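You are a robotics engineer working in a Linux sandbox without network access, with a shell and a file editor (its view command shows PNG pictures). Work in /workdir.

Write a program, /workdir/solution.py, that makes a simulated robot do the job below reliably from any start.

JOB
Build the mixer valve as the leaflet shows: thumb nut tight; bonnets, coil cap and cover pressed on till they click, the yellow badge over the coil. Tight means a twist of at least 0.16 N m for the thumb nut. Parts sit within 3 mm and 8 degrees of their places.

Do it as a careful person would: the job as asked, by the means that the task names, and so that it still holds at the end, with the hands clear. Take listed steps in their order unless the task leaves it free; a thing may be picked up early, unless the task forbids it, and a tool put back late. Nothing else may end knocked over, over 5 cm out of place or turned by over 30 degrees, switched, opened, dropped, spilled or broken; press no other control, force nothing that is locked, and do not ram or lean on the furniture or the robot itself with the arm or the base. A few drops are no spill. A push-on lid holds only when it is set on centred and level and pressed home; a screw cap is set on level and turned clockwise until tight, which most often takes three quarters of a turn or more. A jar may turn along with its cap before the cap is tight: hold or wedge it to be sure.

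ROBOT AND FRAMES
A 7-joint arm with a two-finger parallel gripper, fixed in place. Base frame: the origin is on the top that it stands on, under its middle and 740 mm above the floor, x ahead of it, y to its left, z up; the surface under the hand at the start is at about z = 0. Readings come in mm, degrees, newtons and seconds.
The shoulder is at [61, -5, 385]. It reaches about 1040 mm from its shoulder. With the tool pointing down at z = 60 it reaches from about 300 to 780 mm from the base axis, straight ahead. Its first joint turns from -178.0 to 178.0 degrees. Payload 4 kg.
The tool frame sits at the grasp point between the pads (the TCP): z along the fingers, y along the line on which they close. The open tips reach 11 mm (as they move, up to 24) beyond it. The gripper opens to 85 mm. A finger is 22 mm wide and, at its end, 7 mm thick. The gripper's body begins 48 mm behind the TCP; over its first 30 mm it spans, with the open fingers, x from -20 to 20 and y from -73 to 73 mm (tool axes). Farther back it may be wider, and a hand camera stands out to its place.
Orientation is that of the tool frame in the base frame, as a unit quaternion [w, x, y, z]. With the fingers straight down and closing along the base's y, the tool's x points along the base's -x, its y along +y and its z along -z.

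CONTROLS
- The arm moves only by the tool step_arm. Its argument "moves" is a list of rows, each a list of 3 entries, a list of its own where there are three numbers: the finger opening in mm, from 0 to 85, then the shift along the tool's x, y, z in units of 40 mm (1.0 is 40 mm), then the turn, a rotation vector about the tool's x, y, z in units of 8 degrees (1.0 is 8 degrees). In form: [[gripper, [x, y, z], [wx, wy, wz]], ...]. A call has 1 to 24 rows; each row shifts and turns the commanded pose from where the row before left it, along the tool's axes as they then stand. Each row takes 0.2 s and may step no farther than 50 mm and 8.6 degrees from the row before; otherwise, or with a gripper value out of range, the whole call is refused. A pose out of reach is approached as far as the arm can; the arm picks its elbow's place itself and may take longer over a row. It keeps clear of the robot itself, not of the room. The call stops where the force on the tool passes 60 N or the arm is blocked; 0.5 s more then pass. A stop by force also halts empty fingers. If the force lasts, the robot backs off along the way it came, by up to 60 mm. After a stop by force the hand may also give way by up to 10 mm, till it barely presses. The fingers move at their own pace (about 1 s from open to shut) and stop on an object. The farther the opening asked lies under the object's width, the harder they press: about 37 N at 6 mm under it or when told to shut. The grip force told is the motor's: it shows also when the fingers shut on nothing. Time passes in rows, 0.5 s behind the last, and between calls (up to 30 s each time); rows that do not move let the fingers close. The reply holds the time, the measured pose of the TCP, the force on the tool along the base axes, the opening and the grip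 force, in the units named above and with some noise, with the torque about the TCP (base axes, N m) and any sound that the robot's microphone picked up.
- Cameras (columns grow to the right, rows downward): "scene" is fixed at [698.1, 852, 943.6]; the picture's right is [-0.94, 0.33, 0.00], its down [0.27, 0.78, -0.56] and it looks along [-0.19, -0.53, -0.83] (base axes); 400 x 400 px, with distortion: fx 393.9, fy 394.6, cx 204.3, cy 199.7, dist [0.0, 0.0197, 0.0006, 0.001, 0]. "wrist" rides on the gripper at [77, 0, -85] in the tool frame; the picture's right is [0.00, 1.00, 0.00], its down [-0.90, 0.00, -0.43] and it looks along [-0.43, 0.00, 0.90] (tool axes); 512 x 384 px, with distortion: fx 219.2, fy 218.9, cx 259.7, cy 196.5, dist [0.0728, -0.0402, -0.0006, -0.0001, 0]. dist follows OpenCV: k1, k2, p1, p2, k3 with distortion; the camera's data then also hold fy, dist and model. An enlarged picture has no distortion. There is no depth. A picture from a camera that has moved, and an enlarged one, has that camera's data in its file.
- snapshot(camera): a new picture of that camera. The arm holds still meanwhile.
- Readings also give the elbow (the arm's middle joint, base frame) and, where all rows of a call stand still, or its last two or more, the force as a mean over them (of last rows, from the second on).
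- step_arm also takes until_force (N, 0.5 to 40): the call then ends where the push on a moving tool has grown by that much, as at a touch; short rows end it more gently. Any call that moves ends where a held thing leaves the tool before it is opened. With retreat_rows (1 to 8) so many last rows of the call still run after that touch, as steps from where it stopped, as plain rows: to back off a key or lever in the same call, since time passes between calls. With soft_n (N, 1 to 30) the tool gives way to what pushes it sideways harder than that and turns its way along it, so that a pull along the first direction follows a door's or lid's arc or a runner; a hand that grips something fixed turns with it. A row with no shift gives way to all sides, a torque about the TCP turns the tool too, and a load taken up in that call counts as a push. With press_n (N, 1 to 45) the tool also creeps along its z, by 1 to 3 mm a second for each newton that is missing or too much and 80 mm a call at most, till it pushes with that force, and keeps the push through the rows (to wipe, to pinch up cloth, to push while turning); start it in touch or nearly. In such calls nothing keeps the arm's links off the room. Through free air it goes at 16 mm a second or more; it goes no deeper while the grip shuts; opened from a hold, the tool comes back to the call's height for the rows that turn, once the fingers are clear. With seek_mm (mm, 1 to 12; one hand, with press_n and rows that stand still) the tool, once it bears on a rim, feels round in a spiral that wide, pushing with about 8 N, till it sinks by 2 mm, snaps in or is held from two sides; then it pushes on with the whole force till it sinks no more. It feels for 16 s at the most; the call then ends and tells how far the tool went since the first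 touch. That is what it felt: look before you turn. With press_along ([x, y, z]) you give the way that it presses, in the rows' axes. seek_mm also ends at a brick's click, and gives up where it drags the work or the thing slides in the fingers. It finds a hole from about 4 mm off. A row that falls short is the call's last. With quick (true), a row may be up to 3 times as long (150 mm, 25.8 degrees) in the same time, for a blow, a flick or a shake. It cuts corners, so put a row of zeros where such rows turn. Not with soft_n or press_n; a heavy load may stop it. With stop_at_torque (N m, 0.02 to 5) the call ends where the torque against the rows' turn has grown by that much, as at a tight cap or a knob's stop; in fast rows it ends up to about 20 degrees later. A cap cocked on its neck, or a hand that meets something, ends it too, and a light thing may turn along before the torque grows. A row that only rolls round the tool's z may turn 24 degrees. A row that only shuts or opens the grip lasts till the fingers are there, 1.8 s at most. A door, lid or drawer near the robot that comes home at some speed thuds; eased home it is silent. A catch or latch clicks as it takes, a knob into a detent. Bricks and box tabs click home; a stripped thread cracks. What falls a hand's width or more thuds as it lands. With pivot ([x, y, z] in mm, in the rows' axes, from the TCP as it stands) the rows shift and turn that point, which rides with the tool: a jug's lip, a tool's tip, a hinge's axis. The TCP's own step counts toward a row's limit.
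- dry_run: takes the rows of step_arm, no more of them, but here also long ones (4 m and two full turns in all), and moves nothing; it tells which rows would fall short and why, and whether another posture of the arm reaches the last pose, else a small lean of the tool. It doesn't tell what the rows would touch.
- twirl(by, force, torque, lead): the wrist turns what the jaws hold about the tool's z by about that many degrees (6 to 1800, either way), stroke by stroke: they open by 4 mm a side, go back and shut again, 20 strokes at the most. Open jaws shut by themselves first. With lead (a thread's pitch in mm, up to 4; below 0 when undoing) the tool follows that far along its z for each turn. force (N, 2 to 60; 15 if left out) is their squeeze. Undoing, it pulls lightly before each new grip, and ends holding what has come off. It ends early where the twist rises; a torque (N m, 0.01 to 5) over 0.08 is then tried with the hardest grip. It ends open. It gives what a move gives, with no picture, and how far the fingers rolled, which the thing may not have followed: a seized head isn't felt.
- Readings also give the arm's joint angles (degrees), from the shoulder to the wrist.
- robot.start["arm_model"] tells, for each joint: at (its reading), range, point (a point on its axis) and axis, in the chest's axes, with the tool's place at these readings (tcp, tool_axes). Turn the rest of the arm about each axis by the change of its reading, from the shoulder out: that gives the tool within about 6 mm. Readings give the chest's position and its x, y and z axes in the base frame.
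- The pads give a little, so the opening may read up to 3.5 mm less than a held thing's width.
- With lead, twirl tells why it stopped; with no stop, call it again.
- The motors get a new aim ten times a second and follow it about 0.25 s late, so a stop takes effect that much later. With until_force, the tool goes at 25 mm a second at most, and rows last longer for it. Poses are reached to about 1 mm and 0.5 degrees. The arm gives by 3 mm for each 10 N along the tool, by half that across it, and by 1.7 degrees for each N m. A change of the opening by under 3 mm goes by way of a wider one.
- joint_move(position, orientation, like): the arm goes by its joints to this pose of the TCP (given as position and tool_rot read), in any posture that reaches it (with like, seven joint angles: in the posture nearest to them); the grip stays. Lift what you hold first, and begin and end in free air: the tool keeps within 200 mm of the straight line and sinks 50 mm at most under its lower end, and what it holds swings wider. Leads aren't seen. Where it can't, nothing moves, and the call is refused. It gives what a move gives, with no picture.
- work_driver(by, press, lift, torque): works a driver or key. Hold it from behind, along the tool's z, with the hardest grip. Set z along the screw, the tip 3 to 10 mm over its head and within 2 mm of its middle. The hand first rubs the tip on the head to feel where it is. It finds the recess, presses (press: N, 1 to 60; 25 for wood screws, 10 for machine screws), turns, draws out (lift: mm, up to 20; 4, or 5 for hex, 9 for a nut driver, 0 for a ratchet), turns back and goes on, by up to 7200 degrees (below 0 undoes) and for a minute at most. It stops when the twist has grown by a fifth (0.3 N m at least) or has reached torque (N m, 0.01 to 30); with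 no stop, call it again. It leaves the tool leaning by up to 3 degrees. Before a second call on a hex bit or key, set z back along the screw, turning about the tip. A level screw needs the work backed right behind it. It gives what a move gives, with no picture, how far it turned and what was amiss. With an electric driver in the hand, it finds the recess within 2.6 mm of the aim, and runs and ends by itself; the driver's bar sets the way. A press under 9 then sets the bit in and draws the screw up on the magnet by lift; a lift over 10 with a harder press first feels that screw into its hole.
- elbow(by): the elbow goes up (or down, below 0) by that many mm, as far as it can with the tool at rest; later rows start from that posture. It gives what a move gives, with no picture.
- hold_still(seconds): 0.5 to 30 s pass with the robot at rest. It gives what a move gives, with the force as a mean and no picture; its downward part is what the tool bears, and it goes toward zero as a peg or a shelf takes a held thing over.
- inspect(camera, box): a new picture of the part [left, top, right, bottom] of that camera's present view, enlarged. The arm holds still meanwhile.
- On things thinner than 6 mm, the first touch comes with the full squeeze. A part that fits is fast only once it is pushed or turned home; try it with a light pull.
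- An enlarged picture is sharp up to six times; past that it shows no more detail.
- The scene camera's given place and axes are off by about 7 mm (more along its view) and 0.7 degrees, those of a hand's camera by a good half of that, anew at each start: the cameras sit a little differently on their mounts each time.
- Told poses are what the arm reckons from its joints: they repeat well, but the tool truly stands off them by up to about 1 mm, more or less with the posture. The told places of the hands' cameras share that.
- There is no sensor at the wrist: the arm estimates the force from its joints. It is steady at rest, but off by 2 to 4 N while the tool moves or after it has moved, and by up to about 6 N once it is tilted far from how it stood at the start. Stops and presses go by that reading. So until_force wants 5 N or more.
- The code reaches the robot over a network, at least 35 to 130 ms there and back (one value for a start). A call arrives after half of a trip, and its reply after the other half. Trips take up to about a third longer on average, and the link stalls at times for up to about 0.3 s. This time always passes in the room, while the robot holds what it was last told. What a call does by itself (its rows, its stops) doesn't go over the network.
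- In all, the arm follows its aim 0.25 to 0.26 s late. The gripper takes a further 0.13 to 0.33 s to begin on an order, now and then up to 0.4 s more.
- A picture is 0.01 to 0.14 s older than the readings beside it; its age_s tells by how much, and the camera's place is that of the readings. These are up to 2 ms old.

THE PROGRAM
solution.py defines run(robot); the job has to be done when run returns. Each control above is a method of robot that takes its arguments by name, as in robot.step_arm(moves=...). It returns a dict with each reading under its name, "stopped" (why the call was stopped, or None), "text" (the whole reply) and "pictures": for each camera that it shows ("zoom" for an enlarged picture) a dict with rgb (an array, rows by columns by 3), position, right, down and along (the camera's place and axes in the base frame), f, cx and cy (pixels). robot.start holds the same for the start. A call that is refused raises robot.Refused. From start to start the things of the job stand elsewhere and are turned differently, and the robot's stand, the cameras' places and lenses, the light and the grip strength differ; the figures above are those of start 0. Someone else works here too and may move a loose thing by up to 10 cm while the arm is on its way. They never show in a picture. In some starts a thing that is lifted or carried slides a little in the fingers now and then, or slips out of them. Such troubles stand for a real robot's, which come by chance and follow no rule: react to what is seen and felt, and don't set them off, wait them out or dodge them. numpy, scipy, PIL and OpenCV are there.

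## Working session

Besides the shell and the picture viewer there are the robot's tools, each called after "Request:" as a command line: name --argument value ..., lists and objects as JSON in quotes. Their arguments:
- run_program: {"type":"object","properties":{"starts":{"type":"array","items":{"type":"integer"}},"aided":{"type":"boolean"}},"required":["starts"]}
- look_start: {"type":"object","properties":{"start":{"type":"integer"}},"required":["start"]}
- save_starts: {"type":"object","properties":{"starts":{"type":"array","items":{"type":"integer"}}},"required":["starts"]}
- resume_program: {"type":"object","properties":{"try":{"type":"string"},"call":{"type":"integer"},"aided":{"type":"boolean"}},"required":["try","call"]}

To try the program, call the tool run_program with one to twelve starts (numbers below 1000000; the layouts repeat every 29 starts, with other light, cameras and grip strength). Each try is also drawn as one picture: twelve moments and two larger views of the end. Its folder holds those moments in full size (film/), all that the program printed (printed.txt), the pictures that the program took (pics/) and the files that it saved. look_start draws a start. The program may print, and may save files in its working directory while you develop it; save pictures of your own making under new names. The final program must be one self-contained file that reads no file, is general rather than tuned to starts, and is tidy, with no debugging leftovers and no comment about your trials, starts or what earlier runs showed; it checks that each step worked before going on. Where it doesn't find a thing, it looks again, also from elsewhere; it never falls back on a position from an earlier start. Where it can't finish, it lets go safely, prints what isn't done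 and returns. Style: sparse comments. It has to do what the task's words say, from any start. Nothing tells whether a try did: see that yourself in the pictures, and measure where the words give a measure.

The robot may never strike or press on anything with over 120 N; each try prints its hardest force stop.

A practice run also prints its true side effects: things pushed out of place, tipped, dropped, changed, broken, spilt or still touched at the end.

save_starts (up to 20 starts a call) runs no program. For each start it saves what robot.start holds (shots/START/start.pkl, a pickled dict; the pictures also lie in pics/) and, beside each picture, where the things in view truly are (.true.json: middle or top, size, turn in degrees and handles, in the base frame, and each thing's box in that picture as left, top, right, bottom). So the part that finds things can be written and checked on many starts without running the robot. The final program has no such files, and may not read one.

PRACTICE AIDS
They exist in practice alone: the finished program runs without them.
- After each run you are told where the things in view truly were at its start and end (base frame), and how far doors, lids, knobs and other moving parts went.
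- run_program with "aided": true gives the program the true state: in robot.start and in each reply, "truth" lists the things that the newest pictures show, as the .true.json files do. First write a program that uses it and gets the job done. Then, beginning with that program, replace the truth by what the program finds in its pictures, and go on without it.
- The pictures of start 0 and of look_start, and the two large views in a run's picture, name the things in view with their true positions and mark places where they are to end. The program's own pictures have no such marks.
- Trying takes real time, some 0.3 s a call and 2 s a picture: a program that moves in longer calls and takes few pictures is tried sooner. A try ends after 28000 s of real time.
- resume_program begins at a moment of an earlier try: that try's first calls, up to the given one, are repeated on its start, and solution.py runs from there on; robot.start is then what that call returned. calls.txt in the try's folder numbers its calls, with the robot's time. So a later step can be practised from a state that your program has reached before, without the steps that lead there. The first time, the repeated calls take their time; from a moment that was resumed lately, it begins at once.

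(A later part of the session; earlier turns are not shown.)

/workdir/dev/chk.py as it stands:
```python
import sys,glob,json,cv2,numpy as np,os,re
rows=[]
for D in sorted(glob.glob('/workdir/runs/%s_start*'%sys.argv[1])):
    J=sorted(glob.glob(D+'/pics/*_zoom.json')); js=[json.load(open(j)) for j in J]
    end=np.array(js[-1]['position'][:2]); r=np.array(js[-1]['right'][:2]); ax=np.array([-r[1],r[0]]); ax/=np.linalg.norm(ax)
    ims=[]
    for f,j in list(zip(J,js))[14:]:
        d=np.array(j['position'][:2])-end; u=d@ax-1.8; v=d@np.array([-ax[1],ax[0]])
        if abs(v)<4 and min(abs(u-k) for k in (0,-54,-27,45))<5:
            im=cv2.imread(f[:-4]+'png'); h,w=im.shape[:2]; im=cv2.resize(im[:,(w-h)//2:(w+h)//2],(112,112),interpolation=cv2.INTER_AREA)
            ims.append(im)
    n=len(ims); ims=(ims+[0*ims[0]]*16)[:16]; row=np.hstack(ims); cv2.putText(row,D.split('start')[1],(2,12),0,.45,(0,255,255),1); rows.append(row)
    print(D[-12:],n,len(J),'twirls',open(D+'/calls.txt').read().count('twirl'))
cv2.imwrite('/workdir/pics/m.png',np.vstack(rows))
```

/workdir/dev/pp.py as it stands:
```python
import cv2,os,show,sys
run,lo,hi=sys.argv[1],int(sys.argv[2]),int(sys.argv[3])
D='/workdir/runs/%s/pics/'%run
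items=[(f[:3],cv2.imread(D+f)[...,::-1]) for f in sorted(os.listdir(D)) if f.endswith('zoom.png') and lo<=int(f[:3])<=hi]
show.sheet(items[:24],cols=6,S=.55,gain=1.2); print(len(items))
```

View /workdir/pics/m.png

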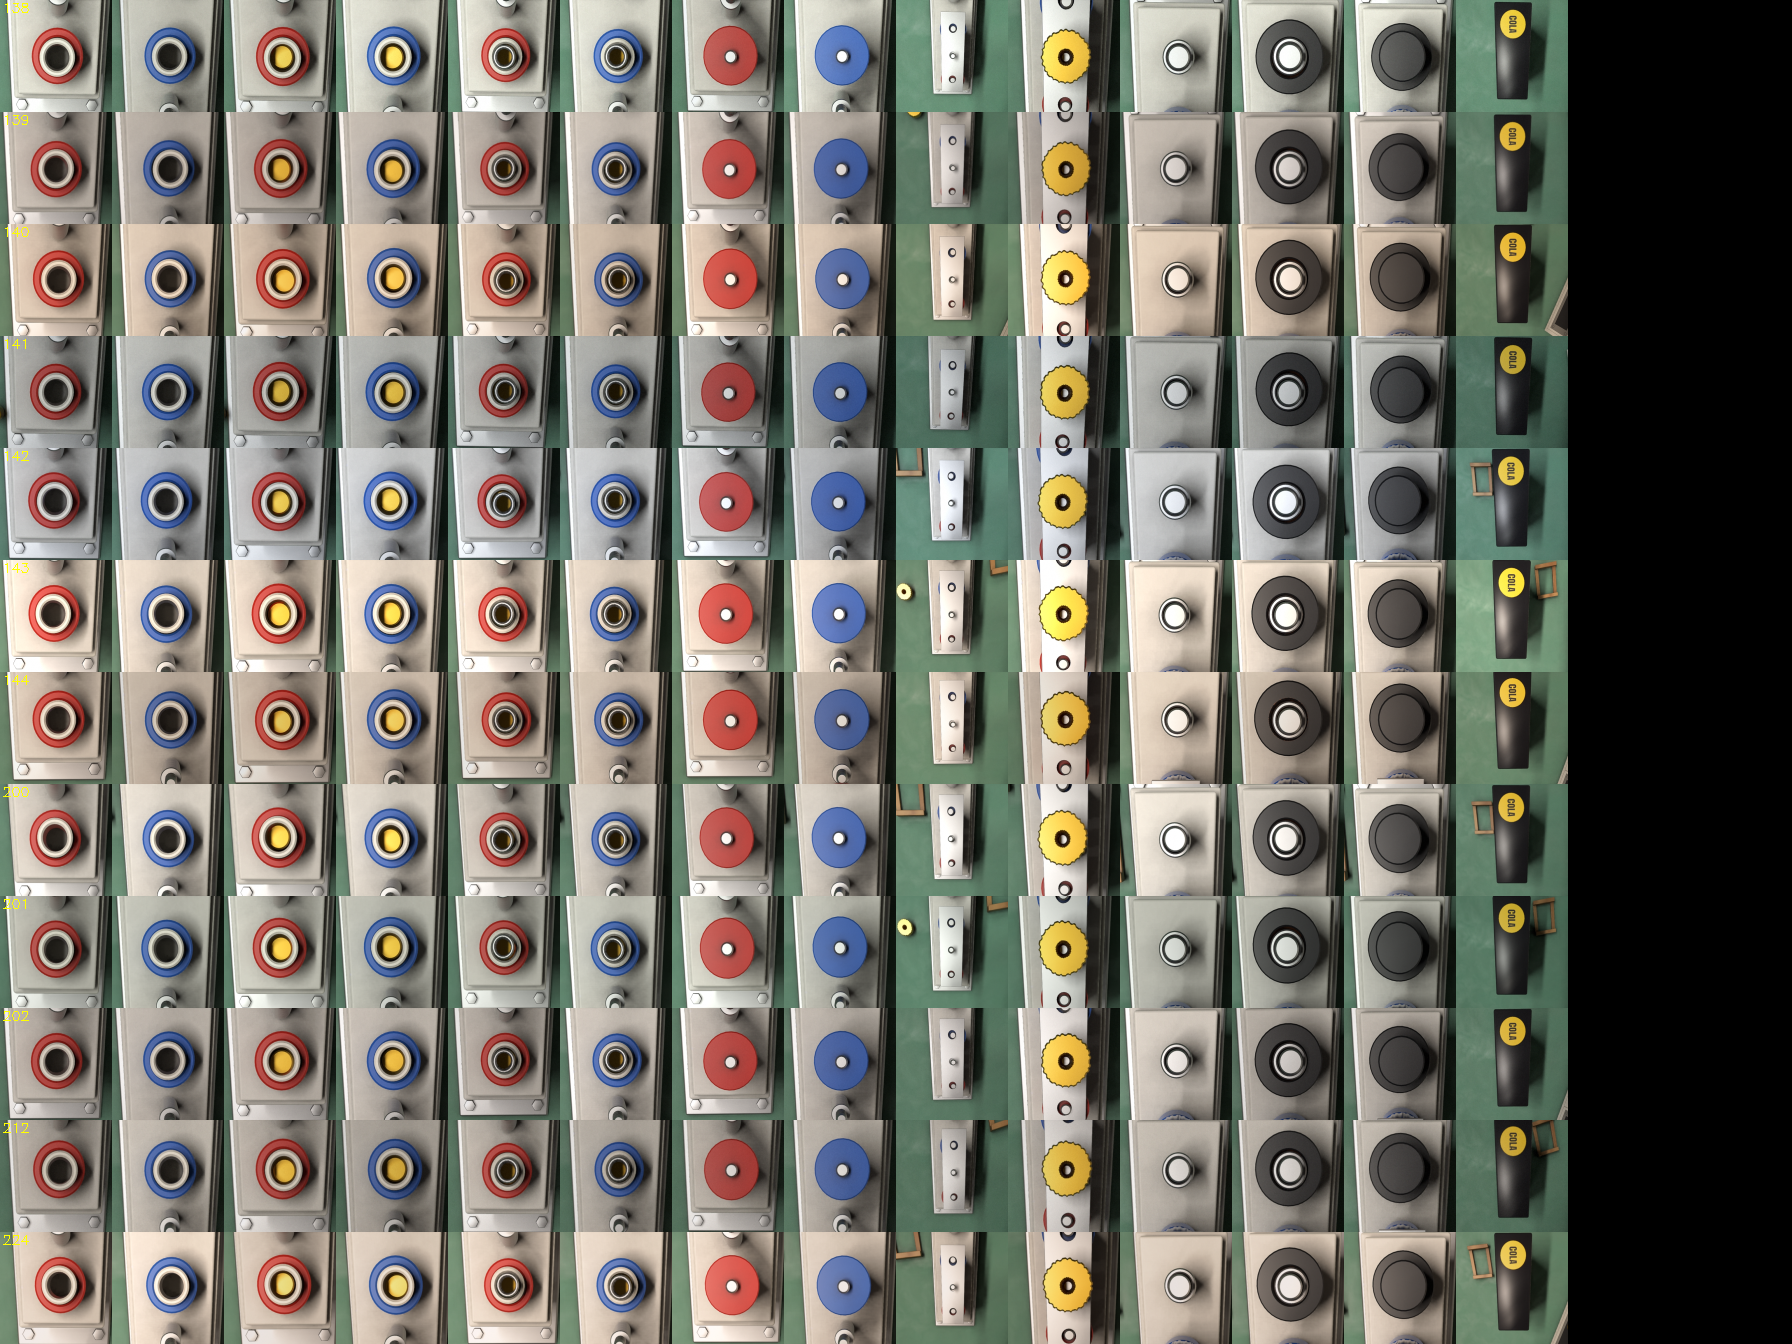

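Request:
run_program --starts '[203,204,205,206,207,208,209,210,211,213,214,215]'

```text
start 203: the program ran to its end; ended at 657 s after 342 calls; force stops 0; side effects: none; picture: runs/034_start203/film.png
truly, at the start (base frame, mm): ceramic sleeve middle [510.0, 251.0, 16.0], turned -171.0 degrees; flow piston middle [349.0, 158.0, 11.0], turned -171.0 degrees; piston spring middle [351.0, 206.0, 10.0], turned -100.0 degrees; ceramic sleeve middle [482.0, 43.0, 16.0], turned -143.0 degrees; flow piston middle [411.0, 164.0, 11.0], turned -106.0 degrees; piston spring middle [370.0, 31.0, 10.0], turned -141.0 degrees; keeper strip middle [723.0, 286.0, 16.0], turned -130.0 degrees; solenoid plunger middle [594.0, 409.0, 19.0], turned -170.0 degrees; copper coil middle [588.0, 473.0, 14.0], turned -160.0 degrees; blue bonnet middle [302.0, 175.0, 16.0], turned -114.0 degrees; red bonnet middle [374.0, -72.0, 16.0], turned -113.0 degrees; thumb nut middle [540.0, 392.0, 8.0], turned -117.0 degrees; coil cap middle [698.0, 558.0, 8.0], turned -164.0 degrees; valve cover middle [849.0, 430.0, 41.0], turned -144.0 degrees; leaflet middle [798.0, 119.0, 133.0], turned -130.0 degrees
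truly, at the end (base frame, mm): valve cover middle [576.0, 202.0, 107.0], turned -135.0 degrees; leaflet middle [798.0, 119.0, 133.0], turned -130.0 degrees; keeper rest middle [724.0, 286.0, 7.0], turned -130.0 degrees
The mixer valve is built.

start 204: the program ran to its end; ended at 782 s after 411 calls; force stops 0; side effects: mv coil cap on the floor; picture: runs/034_start204/film.png
truly, at the start (base frame, mm): ceramic sleeve middle [475.0, 247.0, 16.0], turned -108.0 degrees; flow piston middle [389.0, 238.0, 11.0], turned -140.0 degrees; piston spring middle [376.0, 79.0, 10.0], turned -157.0 degrees; ceramic sleeve middle [480.0, 118.0, 16.0], turned -119.0 degrees; flow piston middle [351.0, 129.0, 11.0], turned -139.0 degrees; piston spring middle [428.0, 48.0, 10.0], turned -111.0 degrees; keeper strip middle [726.0, 293.0, 16.0], turned -136.0 degrees; solenoid plunger middle [576.0, 433.0, 19.0], turned -154.0 degrees; copper coil middle [601.0, 390.0, 14.0], turned -113.0 degrees; blue bonnet middle [398.0, 138.0, 16.0], turned -149.0 degrees; red bonnet middle [395.0, -68.0, 16.0], turned -124.0 degrees; thumb nut middle [626.0, 317.0, 8.0], turned -135.0 degrees; coil cap middle [641.0, 525.0, 8.0], turned -104.0 degrees; valve cover middle [808.0, 407.0, 41.0], turned -137.0 degrees; leaflet middle [753.0, 103.0, 133.0], turned -137.0 degrees
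truly, at the end (base frame, mm): keeper strip middle [558.0, 185.0, 122.0], turned -135.0 degrees; solenoid plunger middle [610.0, 235.0, 93.0], turned 145.0 degrees; copper coil middle [609.0, 236.0, 88.0], turned -104.0 degrees; blue bonnet middle [578.0, 203.0, 110.0], turned -126.0 degrees; red bonnet middle [540.0, 165.0, 110.0], turned -68.0 degrees; thumb nut middle [559.0, 184.0, 131.0], turned 170.0 degrees; valve cover middle [808.0, 407.0, 41.0], turned -137.0 degrees; leaflet middle [753.0, 103.0, 133.0], turned -137.0 degrees
keeper strip: stopped in row 10: the held thing left the tool; the commanded pose is now the measured one
coil cap: stopped in row 19: the held thing left the tool; the commanded pose is now the measured one
Stopped: no coil cap is to be seen. Not done: coil cap, cover

start 205: the program ran to its end; ended at 674 s after 341 calls; force stops 0; side effects: none; picture: runs/034_start205/film.png
truly, at the start (base frame, mm): ceramic sleeve middle [465.0, 202.0, 16.0], turned -124.0 degrees; flow piston middle [561.0, 101.0, 11.0], turned -140.0 degrees; piston spring middle [351.0, 96.0, 10.0], turned -122.0 degrees; ceramic sleeve middle [536.0, 72.0, 16.0], turned -97.0 degrees; flow piston middle [400.0, 127.0, 11.0], turned -171.0 degrees; piston spring middle [474.0, 4.0, 10.0], turned -142.0 degrees; keeper strip middle [733.0, 276.0, 16.0], turned -135.0 degrees; solenoid plunger middle [674.0, 387.0, 19.0], turned -159.0 degrees; copper coil middle [597.0, 430.0, 14.0], turned -122.0 degrees; blue bonnet middle [297.0, 184.0, 16.0], turned -119.0 degrees; red bonnet middle [502.0, -72.0, 16.0], turned -126.0 degrees; thumb nut middle [525.0, 281.0, 8.0], turned -156.0 degrees; coil cap middle [766.0, 471.0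, 8.0], turned -169.0 degrees; valve cover middle [867.0, 357.0, 41.0], turned -145.0 degrees
truly, at the end (base frame, mm): valve cover middle [576.0, 202.0, 107.0], turned -135.0 degrees; leaflet middle [830.0, 68.0, 133.0], turned -140.0 degrees; keeper rest middle [733.0, 276.0, 7.0], turned -135.0 degrees
The mixer valve is built.

start 206: the program ran to its end; ended at 670 s after 353 calls; force stops 0; side effects: none; picture: runs/034_start206/film.png
truly, at the start (base frame, mm): ceramic sleeve middle [465.0, -336.0, 16.0], turned -173.0 degrees; flow piston middle [403.0, -86.0, 11.0], turned 163.0 degrees; piston spring middle [354.0, -284.0, 10.0], turned -151.0 degrees; ceramic sleeve middle [479.0, -186.0, 16.0], turned 144.0 degrees; flow piston middle [433.0, -154.0, 11.0], turned 170.0 degrees; piston spring middle [285.0, -337.0, 10.0], turned 171.0 degrees; keeper strip middle [662.0, -347.0, 16.0], turned 178.0 degrees; solenoid plunger middle [680.0, -135.0, 19.0], turned -178.0 degrees; copper coil middle [769.0, -109.0, 14.0], turned 156.0 degrees; blue bonnet middle [346.0, -115.0, 16.0], turned 157.0 degrees; red bonnet middle [368.0, -357.0, 16.0], turned 180.0 degrees; thumb nut middle [686.0, -259.0, 8.0], turned -150.0 degrees; coil cap middle [911.0, -198.0, 8.0], turned 166.0 degrees; valve cover middle [860.0, -328.0, 41.0], turned -174.0 degrees; leaflet middle [653.0, -493.0, 133.0], turned 178.0 degrees
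truly, at the end (base frame, mm): valve cover middle [550.0, -265.0, 107.0], turned 180.0 degrees; keeper rest middle [662.0, -347.0, 7.0], turned 178.0 degrees; leaflet middle [653.0, -493.0, 133.0], turned 178.0 degrees
sleeve: it seems to have moved
The mixer valve is built.

start 207: the program ran to its end; ended at 690 s after 372 calls; force stops 0; side effects: none; picture: runs/034_start207/film.png
truly, at the start (base frame, mm): ceramic sleeve middle [428.0, 186.0, 16.0], turned -138.0 degrees; flow piston middle [468.0, 196.0, 11.0], turned -148.0 degrees; piston spring middle [377.0, 247.0, 10.0], turned -112.0 degrees; ceramic sleeve middle [559.0, 110.0, 16.0], turned -159.0 degrees; flow piston middle [469.0, 55.0, 11.0], turned -109.0 degrees; piston spring middle [366.0, 113.0, 10.0], turned -123.0 degrees; keeper strip middle [710.0, 307.0, 16.0], turned -135.0 degrees; solenoid plunger middle [575.0, 348.0, 19.0], turned -128.0 degrees; copper coil middle [564.0, 429.0, 14.0], turned -125.0 degrees; blue bonnet middle [299.0, 27.0, 16.0], turned -139.0 degrees; red bonnet middle [408.0, 140.0, 16.0], turned -118.0 degrees; thumb nut middle [520.0, 300.0, 8.0], turned -153.0 degrees; coil cap middle [696.0, 509.0, 8.0], turned -149.0 degrees; valve cover middle [869.0, 424.0, 41.0], turned -104.0 degrees; leaflet middle [763.0, 50.0, 133.0], turned -116.0 degrees
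truly, at the end (base frame, mm): valve cover middle [576.0, 202.0, 107.0], turned -135.0 degrees; leaflet middle [763.0, 50.0, 133.0], turned -116.0 degrees; keeper rest middle [710.0, 307.0, 7.0], turned -136.0 degrees
plunger: it slipped out of the fingers
The mixer valve is built.

start 208: the program ran to its end; ended at 701 s after 354 calls; force stops 0; side effects: none; picture: runs/034_start208/film.png
truly, at the start (base frame, mm): ceramic sleeve middle [389.0, 150.0, 16.0], turned -114.0 degrees; flow piston middle [372.0, 99.0, 11.0], turned -150.0 degrees; piston spring middle [437.0, -58.0, 10.0], turned -103.0 degrees; ceramic sleeve middle [563.0, 57.0, 16.0], turned -123.0 degrees; flow piston middle [446.0, 197.0, 11.0], turned -139.0 degrees; piston spring middle [429.0, 137.0, 10.0], turned -134.0 degrees; keeper strip middle [742.0, 204.0, 16.0], turned -135.0 degrees; solenoid plunger middle [520.0, 360.0, 19.0], turned -104.0 degrees; copper coil middle [580.0, 483.0, 14.0], turned -101.0 degrees; blue bonnet middle [301.0, 173.0, 16.0], turned -114.0 degrees; red bonnet middle [453.0, 61.0, 16.0], turned -107.0 degrees; thumb nut middle [693.0, 257.0, 8.0], turned -104.0 degrees; coil cap middle [694.0, 468.0, 8.0], turned -114.0 degrees; valve cover middle [853.0, 383.0, 41.0], turned -117.0 degrees
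truly, at the end (base frame, mm): valve cover middle [576.0, 202.0, 107.0], turned -135.0 degrees; leaflet middle [763.0, 24.0, 133.0], turned -136.0 degrees; keeper rest middle [741.0, 205.0, 7.0], turned -135.0 degrees
piston: it seems to have moved
The mixer valve is built.

start 209: the program ran to its end; ended at 743 s after 393 calls; force stops 0; side effects: none; picture: runs/034_start209/film.png
truly, at the start (base frame, mm): ceramic sleeve middle [472.0, 258.0, 16.0], turned -111.0 degrees; flow piston middle [400.0, 100.0, 11.0], turned -123.0 degrees; piston spring middle [375.0, 209.0, 10.0], turned -165.0 degrees; ceramic sleeve middle [429.0, 157.0, 16.0], turned -108.0 degrees; flow piston middle [454.0, 195.0, 11.0], turned -144.0 degrees; piston spring middle [420.0, -30.0, 10.0], turned -130.0 degrees; keeper strip middle [711.0, 306.0, 16.0], turned -158.0 degrees; solenoid plunger middle [574.0, 382.0, 19.0], turned -114.0 degrees; copper coil middle [597.0, 463.0, 14.0], turned -119.0 degrees; blue bonnet middle [279.0, 103.0, 16.0], turned -144.0 degrees; red bonnet middle [340.0, -11.0, 16.0], turned -99.0 degrees; thumb nut middle [596.0, 302.0, 8.0], turned -150.0 degrees; coil cap middle [764.0, 482.0, 8.0], turned -155.0 degrees; valve cover middle [865.0, 428.0, 41.0], turned -117.0 degrees
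truly, at the end (base frame, mm): valve cover middle [576.0, 202.0, 107.0], turned -135.0 degrees; leaflet middle [702.0, -18.0, 133.0], turned -148.0 degrees; keeper rest middle [711.0, 306.0, 7.0], turned -158.0 degrees
thumb nut: it slipped out of the fingers
The mixer valve is built.

start 210: the program ran to its end; ended at 707 s after 358 calls; force stops 0; side effects: none; picture: runs/034_start210/film.png
truly, at the start (base frame, mm): ceramic sleeve middle [477.0, 219.0, 16.0], turned -157.0 degrees; flow piston middle [424.0, 254.0, 11.0], turned -141.0 degrees; piston spring middle [478.0, 81.0, 10.0], turned -110.0 degrees; ceramic sleeve middle [442.0, 110.0, 16.0], turned -145.0 degrees; flow piston middle [413.0, 74.0, 11.0], turned -165.0 degrees; piston spring middle [385.0, 153.0, 10.0], turned -146.0 degrees; keeper strip middle [707.0, 301.0, 16.0], turned -146.0 degrees; solenoid plunger middle [717.0, 392.0, 19.0], turned -128.0 degrees; copper coil middle [611.0, 470.0, 14.0], turned -156.0 degrees; blue bonnet middle [356.0, 111.0, 16.0], turned -125.0 degrees; red bonnet middle [422.0, -99.0, 16.0], turned -112.0 degrees; coil cap middle [679.0, 506.0, 8.0], turned -97.0 degrees; valve cover middle [841.0, 382.0, 41.0], turned -151.0 degrees
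truly, at the end (base frame, mm): valve cover middle [576.0, 202.0, 107.0], turned -135.0 degrees; leaflet middle [797.0, 105.0, 133.0], turned -135.0 degrees; keeper rest middle [707.0, 301.0, 7.0], turned -146.0 degrees
The mixer valve is built.

start 211: the program ran to its end; ended at 720 s after 361 calls; force stops 0; side effects: none; picture: runs/034_start211/film.png
truly, at the start (base frame, mm): ceramic sleeve middle [543.0, 214.0, 16.0], turned -146.0 degrees; flow piston middle [276.0, 173.0, 11.0], turned -169.0 degrees; piston spring middle [344.0, 194.0, 10.0], turned -175.0 degrees; ceramic sleeve middle [419.0, 200.0, 16.0], turned -124.0 degrees; flow piston middle [444.0, 121.0, 11.0], turned -103.0 degrees; piston spring middle [371.0, 120.0, 10.0], turned -133.0 degrees; keeper strip middle [639.0, 390.0, 16.0], turned -121.0 degrees; solenoid plunger middle [613.0, 305.0, 19.0], turned -104.0 degrees; copper coil middle [525.0, 495.0, 14.0], turned -141.0 degrees; blue bonnet middle [385.0, 43.0, 16.0], turned -171.0 degrees; red bonnet middle [454.0, 53.0, 16.0], turned -159.0 degrees; thumb nut middle [522.0, 401.0, 8.0], turned -131.0 degrees; coil cap middle [613.0, 548.0, 8.0], turned -113.0 degrees; valve cover middle [783.0, 376.0, 41.0], turned -133.0 degrees
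truly, at the end (base frame, mm): valve cover middle [506.0, 272.0, 107.0], turned -135.0 degrees; leaflet middle [754.0, 109.0, 133.0], turned -131.0 degrees; keeper rest middle [639.0, 390.0, 7.0], turned -121.0 degrees
thumb nut: it slipped out of the fingers
The mixer valve is built.

start 213: the program ran to its end; ended at 646 s after 340 calls; force stops 0; side effects: none; picture: runs/034_start213/film.png
truly, at the start (base frame, mm): ceramic sleeve middle [433.0, 293.0, 16.0], turned -159.0 degrees; flow piston middle [558.0, 76.0, 11.0], turned -144.0 degrees; piston spring middle [333.0, 65.0, 10.0], turned -113.0 degrees; ceramic sleeve middle [460.0, 210.0, 16.0], turned -160.0 degrees; flow piston middle [355.0, 132.0, 11.0], turned -128.0 degrees; piston spring middle [416.0, 150.0, 10.0], turned -99.0 degrees; keeper strip middle [719.0, 335.0, 16.0], turned -125.0 degrees; solenoid plunger middle [525.0, 409.0, 19.0], turned -166.0 degrees; copper coil middle [667.0, 487.0, 14.0], turned -164.0 degrees; blue bonnet middle [346.0, 180.0, 16.0], turned -119.0 degrees; red bonnet middle [392.0, -34.0, 16.0], turned -138.0 degrees; thumb nut middle [521.0, 335.0, 8.0], turned -138.0 degrees; coil cap middle [594.0, 461.0, 8.0], turned -149.0 degrees; valve cover middle [848.0, 408.0, 41.0], turned -132.0 degrees; leaflet middle [705.0, -38.0, 133.0], turned -115.0 degrees
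truly, at the end (base frame, mm): valve cover middle [576.0, 202.0, 107.0], turned -135.0 degrees; leaflet middle [705.0, -38.0, 133.0], turned -115.0 degrees; keeper rest middle [715.0, 336.0, 7.0], turned -125.0 degrees
The mixer valve is built.

start 214: the program ran to its end; ended at 671 s after 355 calls; force stops 0; side effects: none; picture: runs/034_start214/film.png
truly, at the start (base frame, mm): ceramic sleeve middle [527.0, -335.0, 16.0], turned -167.0 degrees; flow piston middle [358.0, -124.0, 11.0], turned -151.0 degrees; piston spring middle [288.0, -327.0, 10.0], turned 174.0 degrees; ceramic sleeve middle [416.0, -190.0, 16.0], turned -156.0 degrees; flow piston middle [418.0, -334.0, 11.0], turned 179.0 degrees; piston spring middle [268.0, -192.0, 10.0], turned 166.0 degrees; keeper strip middle [725.0, -275.0, 16.0], turned 174.0 degrees; solenoid plunger middle [799.0, -257.0, 19.0], turned 142.0 degrees; copper coil middle [709.0, -120.0, 14.0], turned 145.0 degrees; blue bonnet middle [365.0, -307.0, 16.0], turned 170.0 degrees; thumb nut middle [598.0, -74.0, 8.0], turned -149.0 degrees; coil cap middle [823.0, -124.0, 8.0], turned -142.0 degrees; valve cover middle [890.0, -369.0, 41.0], turned 148.0 degrees
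truly, at the end (base frame, mm): valve cover middle [550.0, -265.0, 107.0], turned 180.0 degrees; leaflet middle [525.0, -492.0, 133.0], turned -176.0 degrees; keeper rest middle [725.0, -274.0, 7.0], turned 175.0 degrees
thumb nut: the grip missed it
The mixer valve is built.

start 215: the program ran to its end; ended at 652 s after 341 calls; force stops 0; side effects: none; picture: runs/034_start215/film.png
truly, at the start (base frame, mm): ceramic sleeve middle [412.0, 255.0, 16.0], turned -146.0 degrees; flow piston middle [369.0, 112.0, 11.0], turned -126.0 degrees; piston spring middle [446.0, 101.0, 10.0], turned -161.0 degrees; ceramic sleeve middle [484.0, 275.0, 16.0], turned -105.0 degrees; flow piston middle [420.0, 210.0, 11.0], turned -132.0 degrees; piston spring middle [399.0, 77.0, 10.0], turned -102.0 degrees; keeper strip middle [737.0, 285.0, 16.0], turned -128.0 degrees; solenoid plunger middle [624.0, 356.0, 19.0], turned -150.0 degrees; copper coil middle [555.0, 401.0, 14.0], turned -114.0 degrees; blue bonnet middle [470.0, 67.0, 16.0], turned -129.0 degrees; red bonnet middle [385.0, -34.0, 16.0], turned -121.0 degrees; thumb nut middle [687.0, 208.0, 8.0], turned -167.0 degrees; coil cap middle [688.0, 495.0, 8.0], turned -130.0 degrees; valve cover middle [847.0, 419.0, 41.0], turned -111.0 degrees; leaflet middle [798.0, 116.0, 133.0], turned -133.0 degrees; keeper rest middle [737.0, 285.0, 7.0], turned -128.0 degrees
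truly, at the end (base frame, mm): valve cover middle [576.0, 202.0, 107.0], turned -135.0 degrees; leaflet middle [798.0, 116.0, 133.0], turned -133.0 degrees; keeper rest middle [739.0, 284.0, 7.0], turned -128.0 degrees
The mixer valve is built.
```

```bash
cd /workdir && sed -i "s#end=np.array(js\[-1\]\['position'\]\[:2\]); r=np.array(js\[-1\]\['right'\]\[:2\])#ref=js[-1] if 'Stopped' not in open(D+'/printed.txt').read() else dict(position=[577,202],right=[.707,-.707]); end=np.array(ref['position'][:2]); r=np.array(ref['right'][:2])#" dev/chk.py && python dev/chk.py 034 && cp pics/m.png pics/chk34.png; cd dev; ls ../runs/034_start204/pics | grep zoom.png | tail -n 44 | tr '\n' ' '; python pp.py 034_start204 340 400
```

```text
034_start203 14 60 twirls 4
034_start204 3 95 twirls 4
034_start205 14 60 twirls 4
034_start206 14 63 twirls 4
034_start207 14 65 twirls 4
034_start208 14 63 twirls 4
034_start209 14 66 twirls 4
034_start210 14 68 twirls 4
034_start211 14 63 twirls 4
034_start213 14 60 twirls 4
034_start214 14 63 twirls 4
034_start215 14 60 twirls 4
317_zoom.png 321_zoom.png 335_zoom.png 338_zoom.png 342_zoom.png 356_zoom.png 359_zoom.png 363_zoom.png 374_zoom.png 377_zoom.png 381_zoom.png 384_zoom.png 385_zoom.png 388_zoom.png 389_zoom.png 392_zoom.png 393_zoom.png 396_zoom.png 397_zoom.png 401_zoom.png 402_zoom.png 405_zoom.png 406_zoom.png 409_zoom.png 410_zoom.png 413_zoom.png 414_zoom.png 418_zoom.png 419_zoom.png 423_zoom.png 424_zoom.png 427_zoom.png 428_zoom.png 431_zoom.png 432_zoom.png 436_zoom.png 437_zoom.png 440_zoom.png 441_zoom.png 444_zoom.png 445_zoom.png 449_zoom.png 450_zoom.png 453_zoom.png 15
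```

View /workdir/pics/chk34.png

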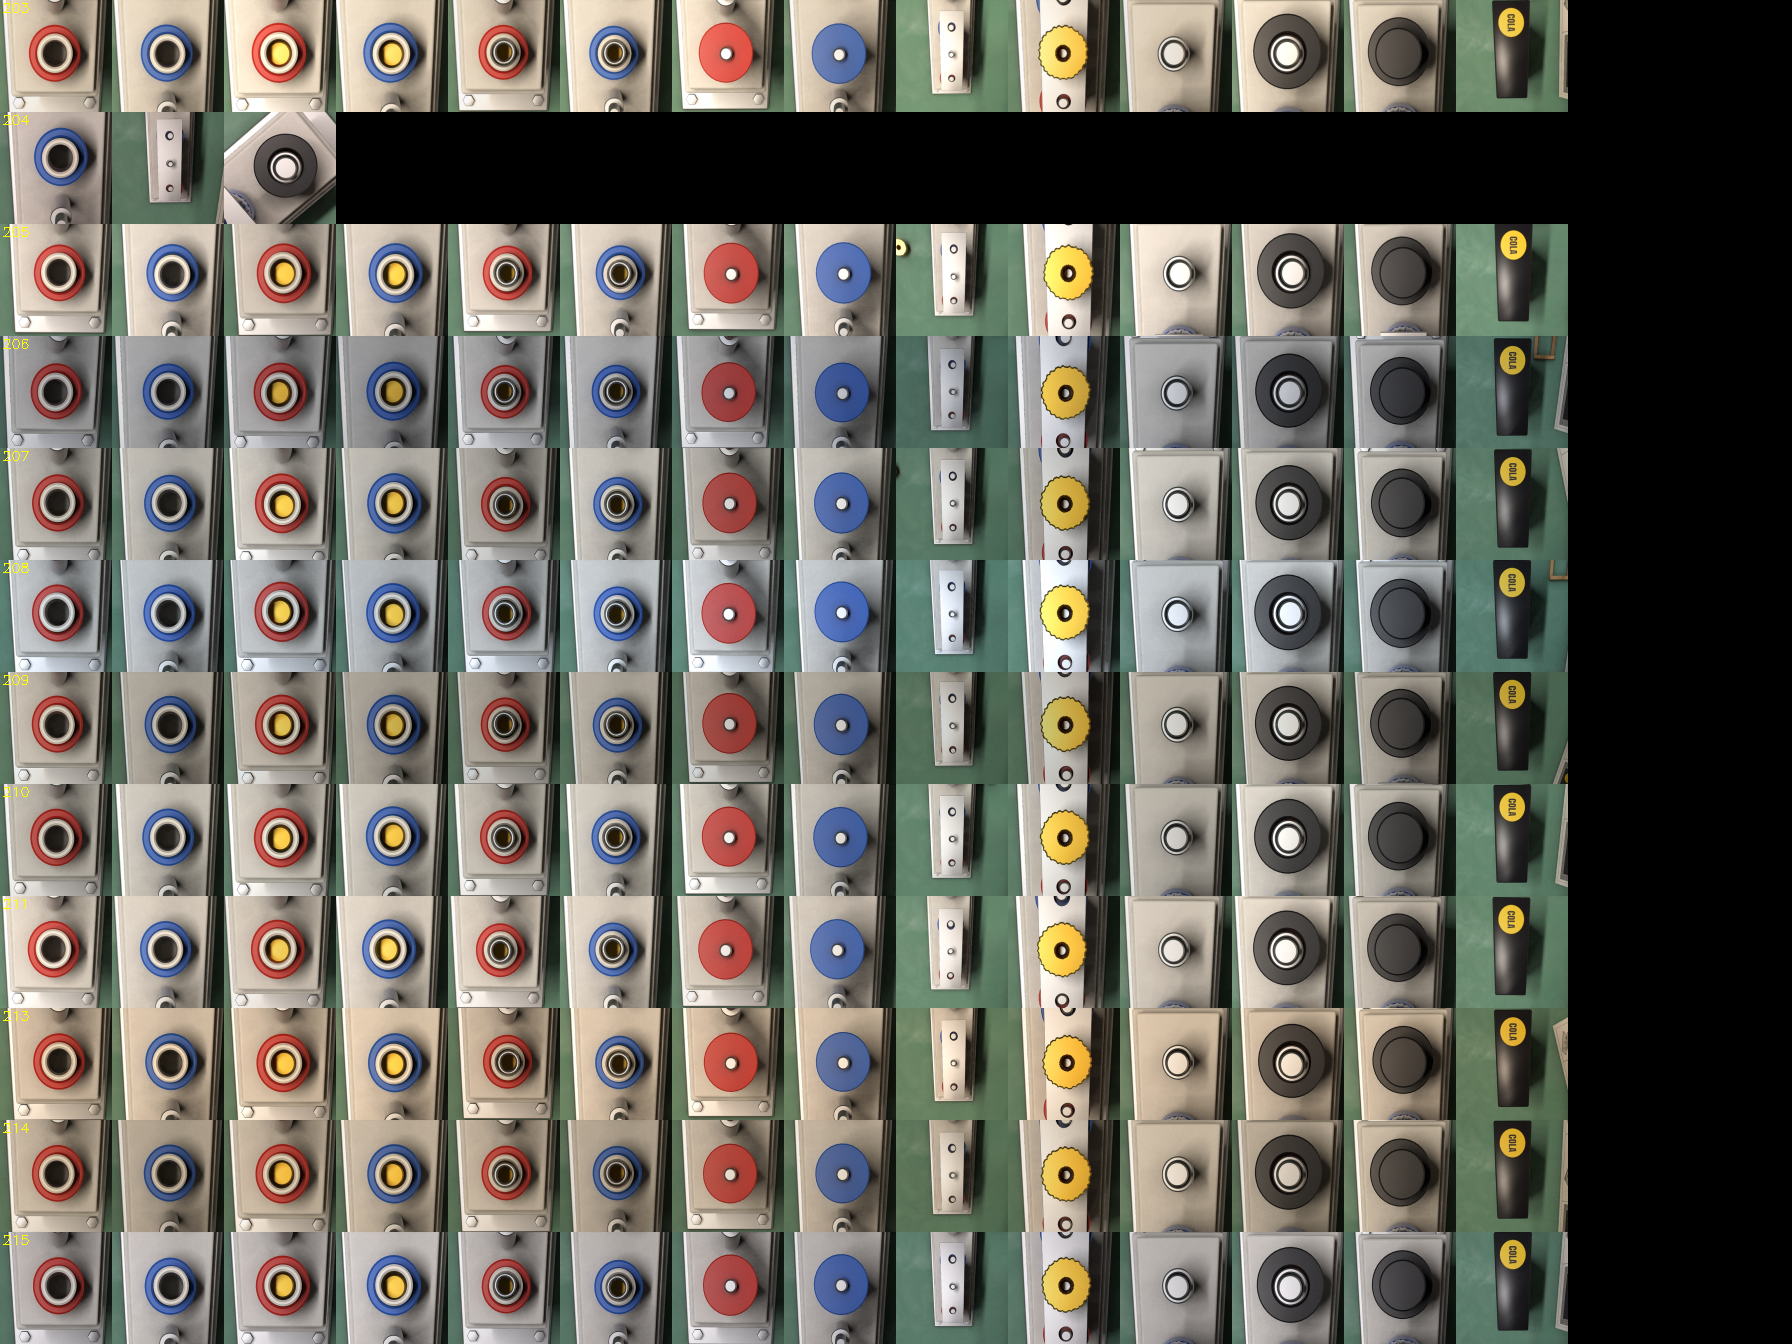

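View /workdir/runs/034_start204/film.png

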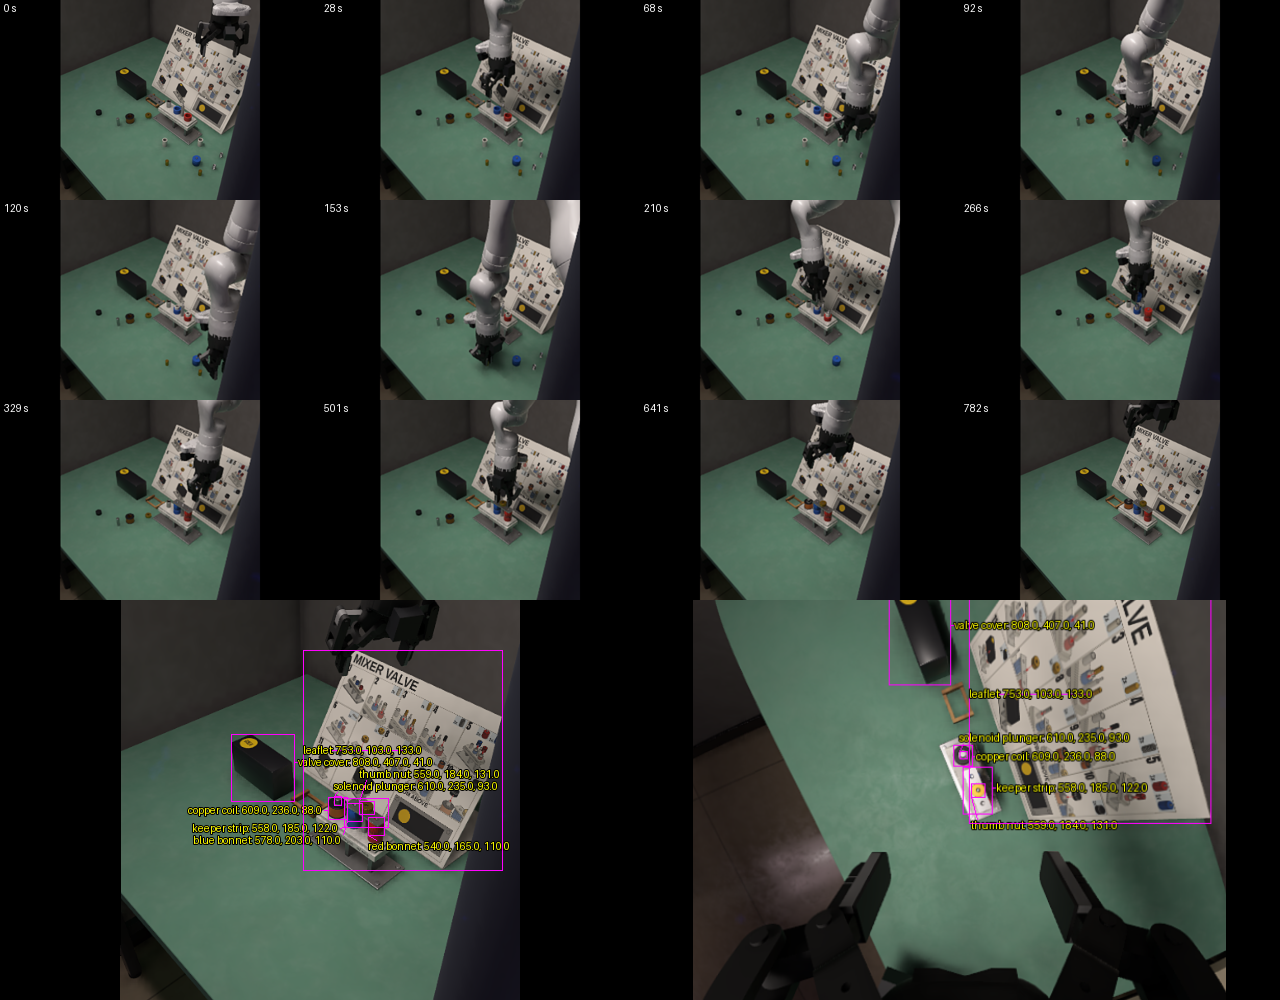

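```bash
cd /workdir && cmp solution.py runs/034_start215/solution.py && cmp solution.py runs/033_start138/solution.py && echo "solution.py is the tested file"
```

```text
solution.py is the tested file
```

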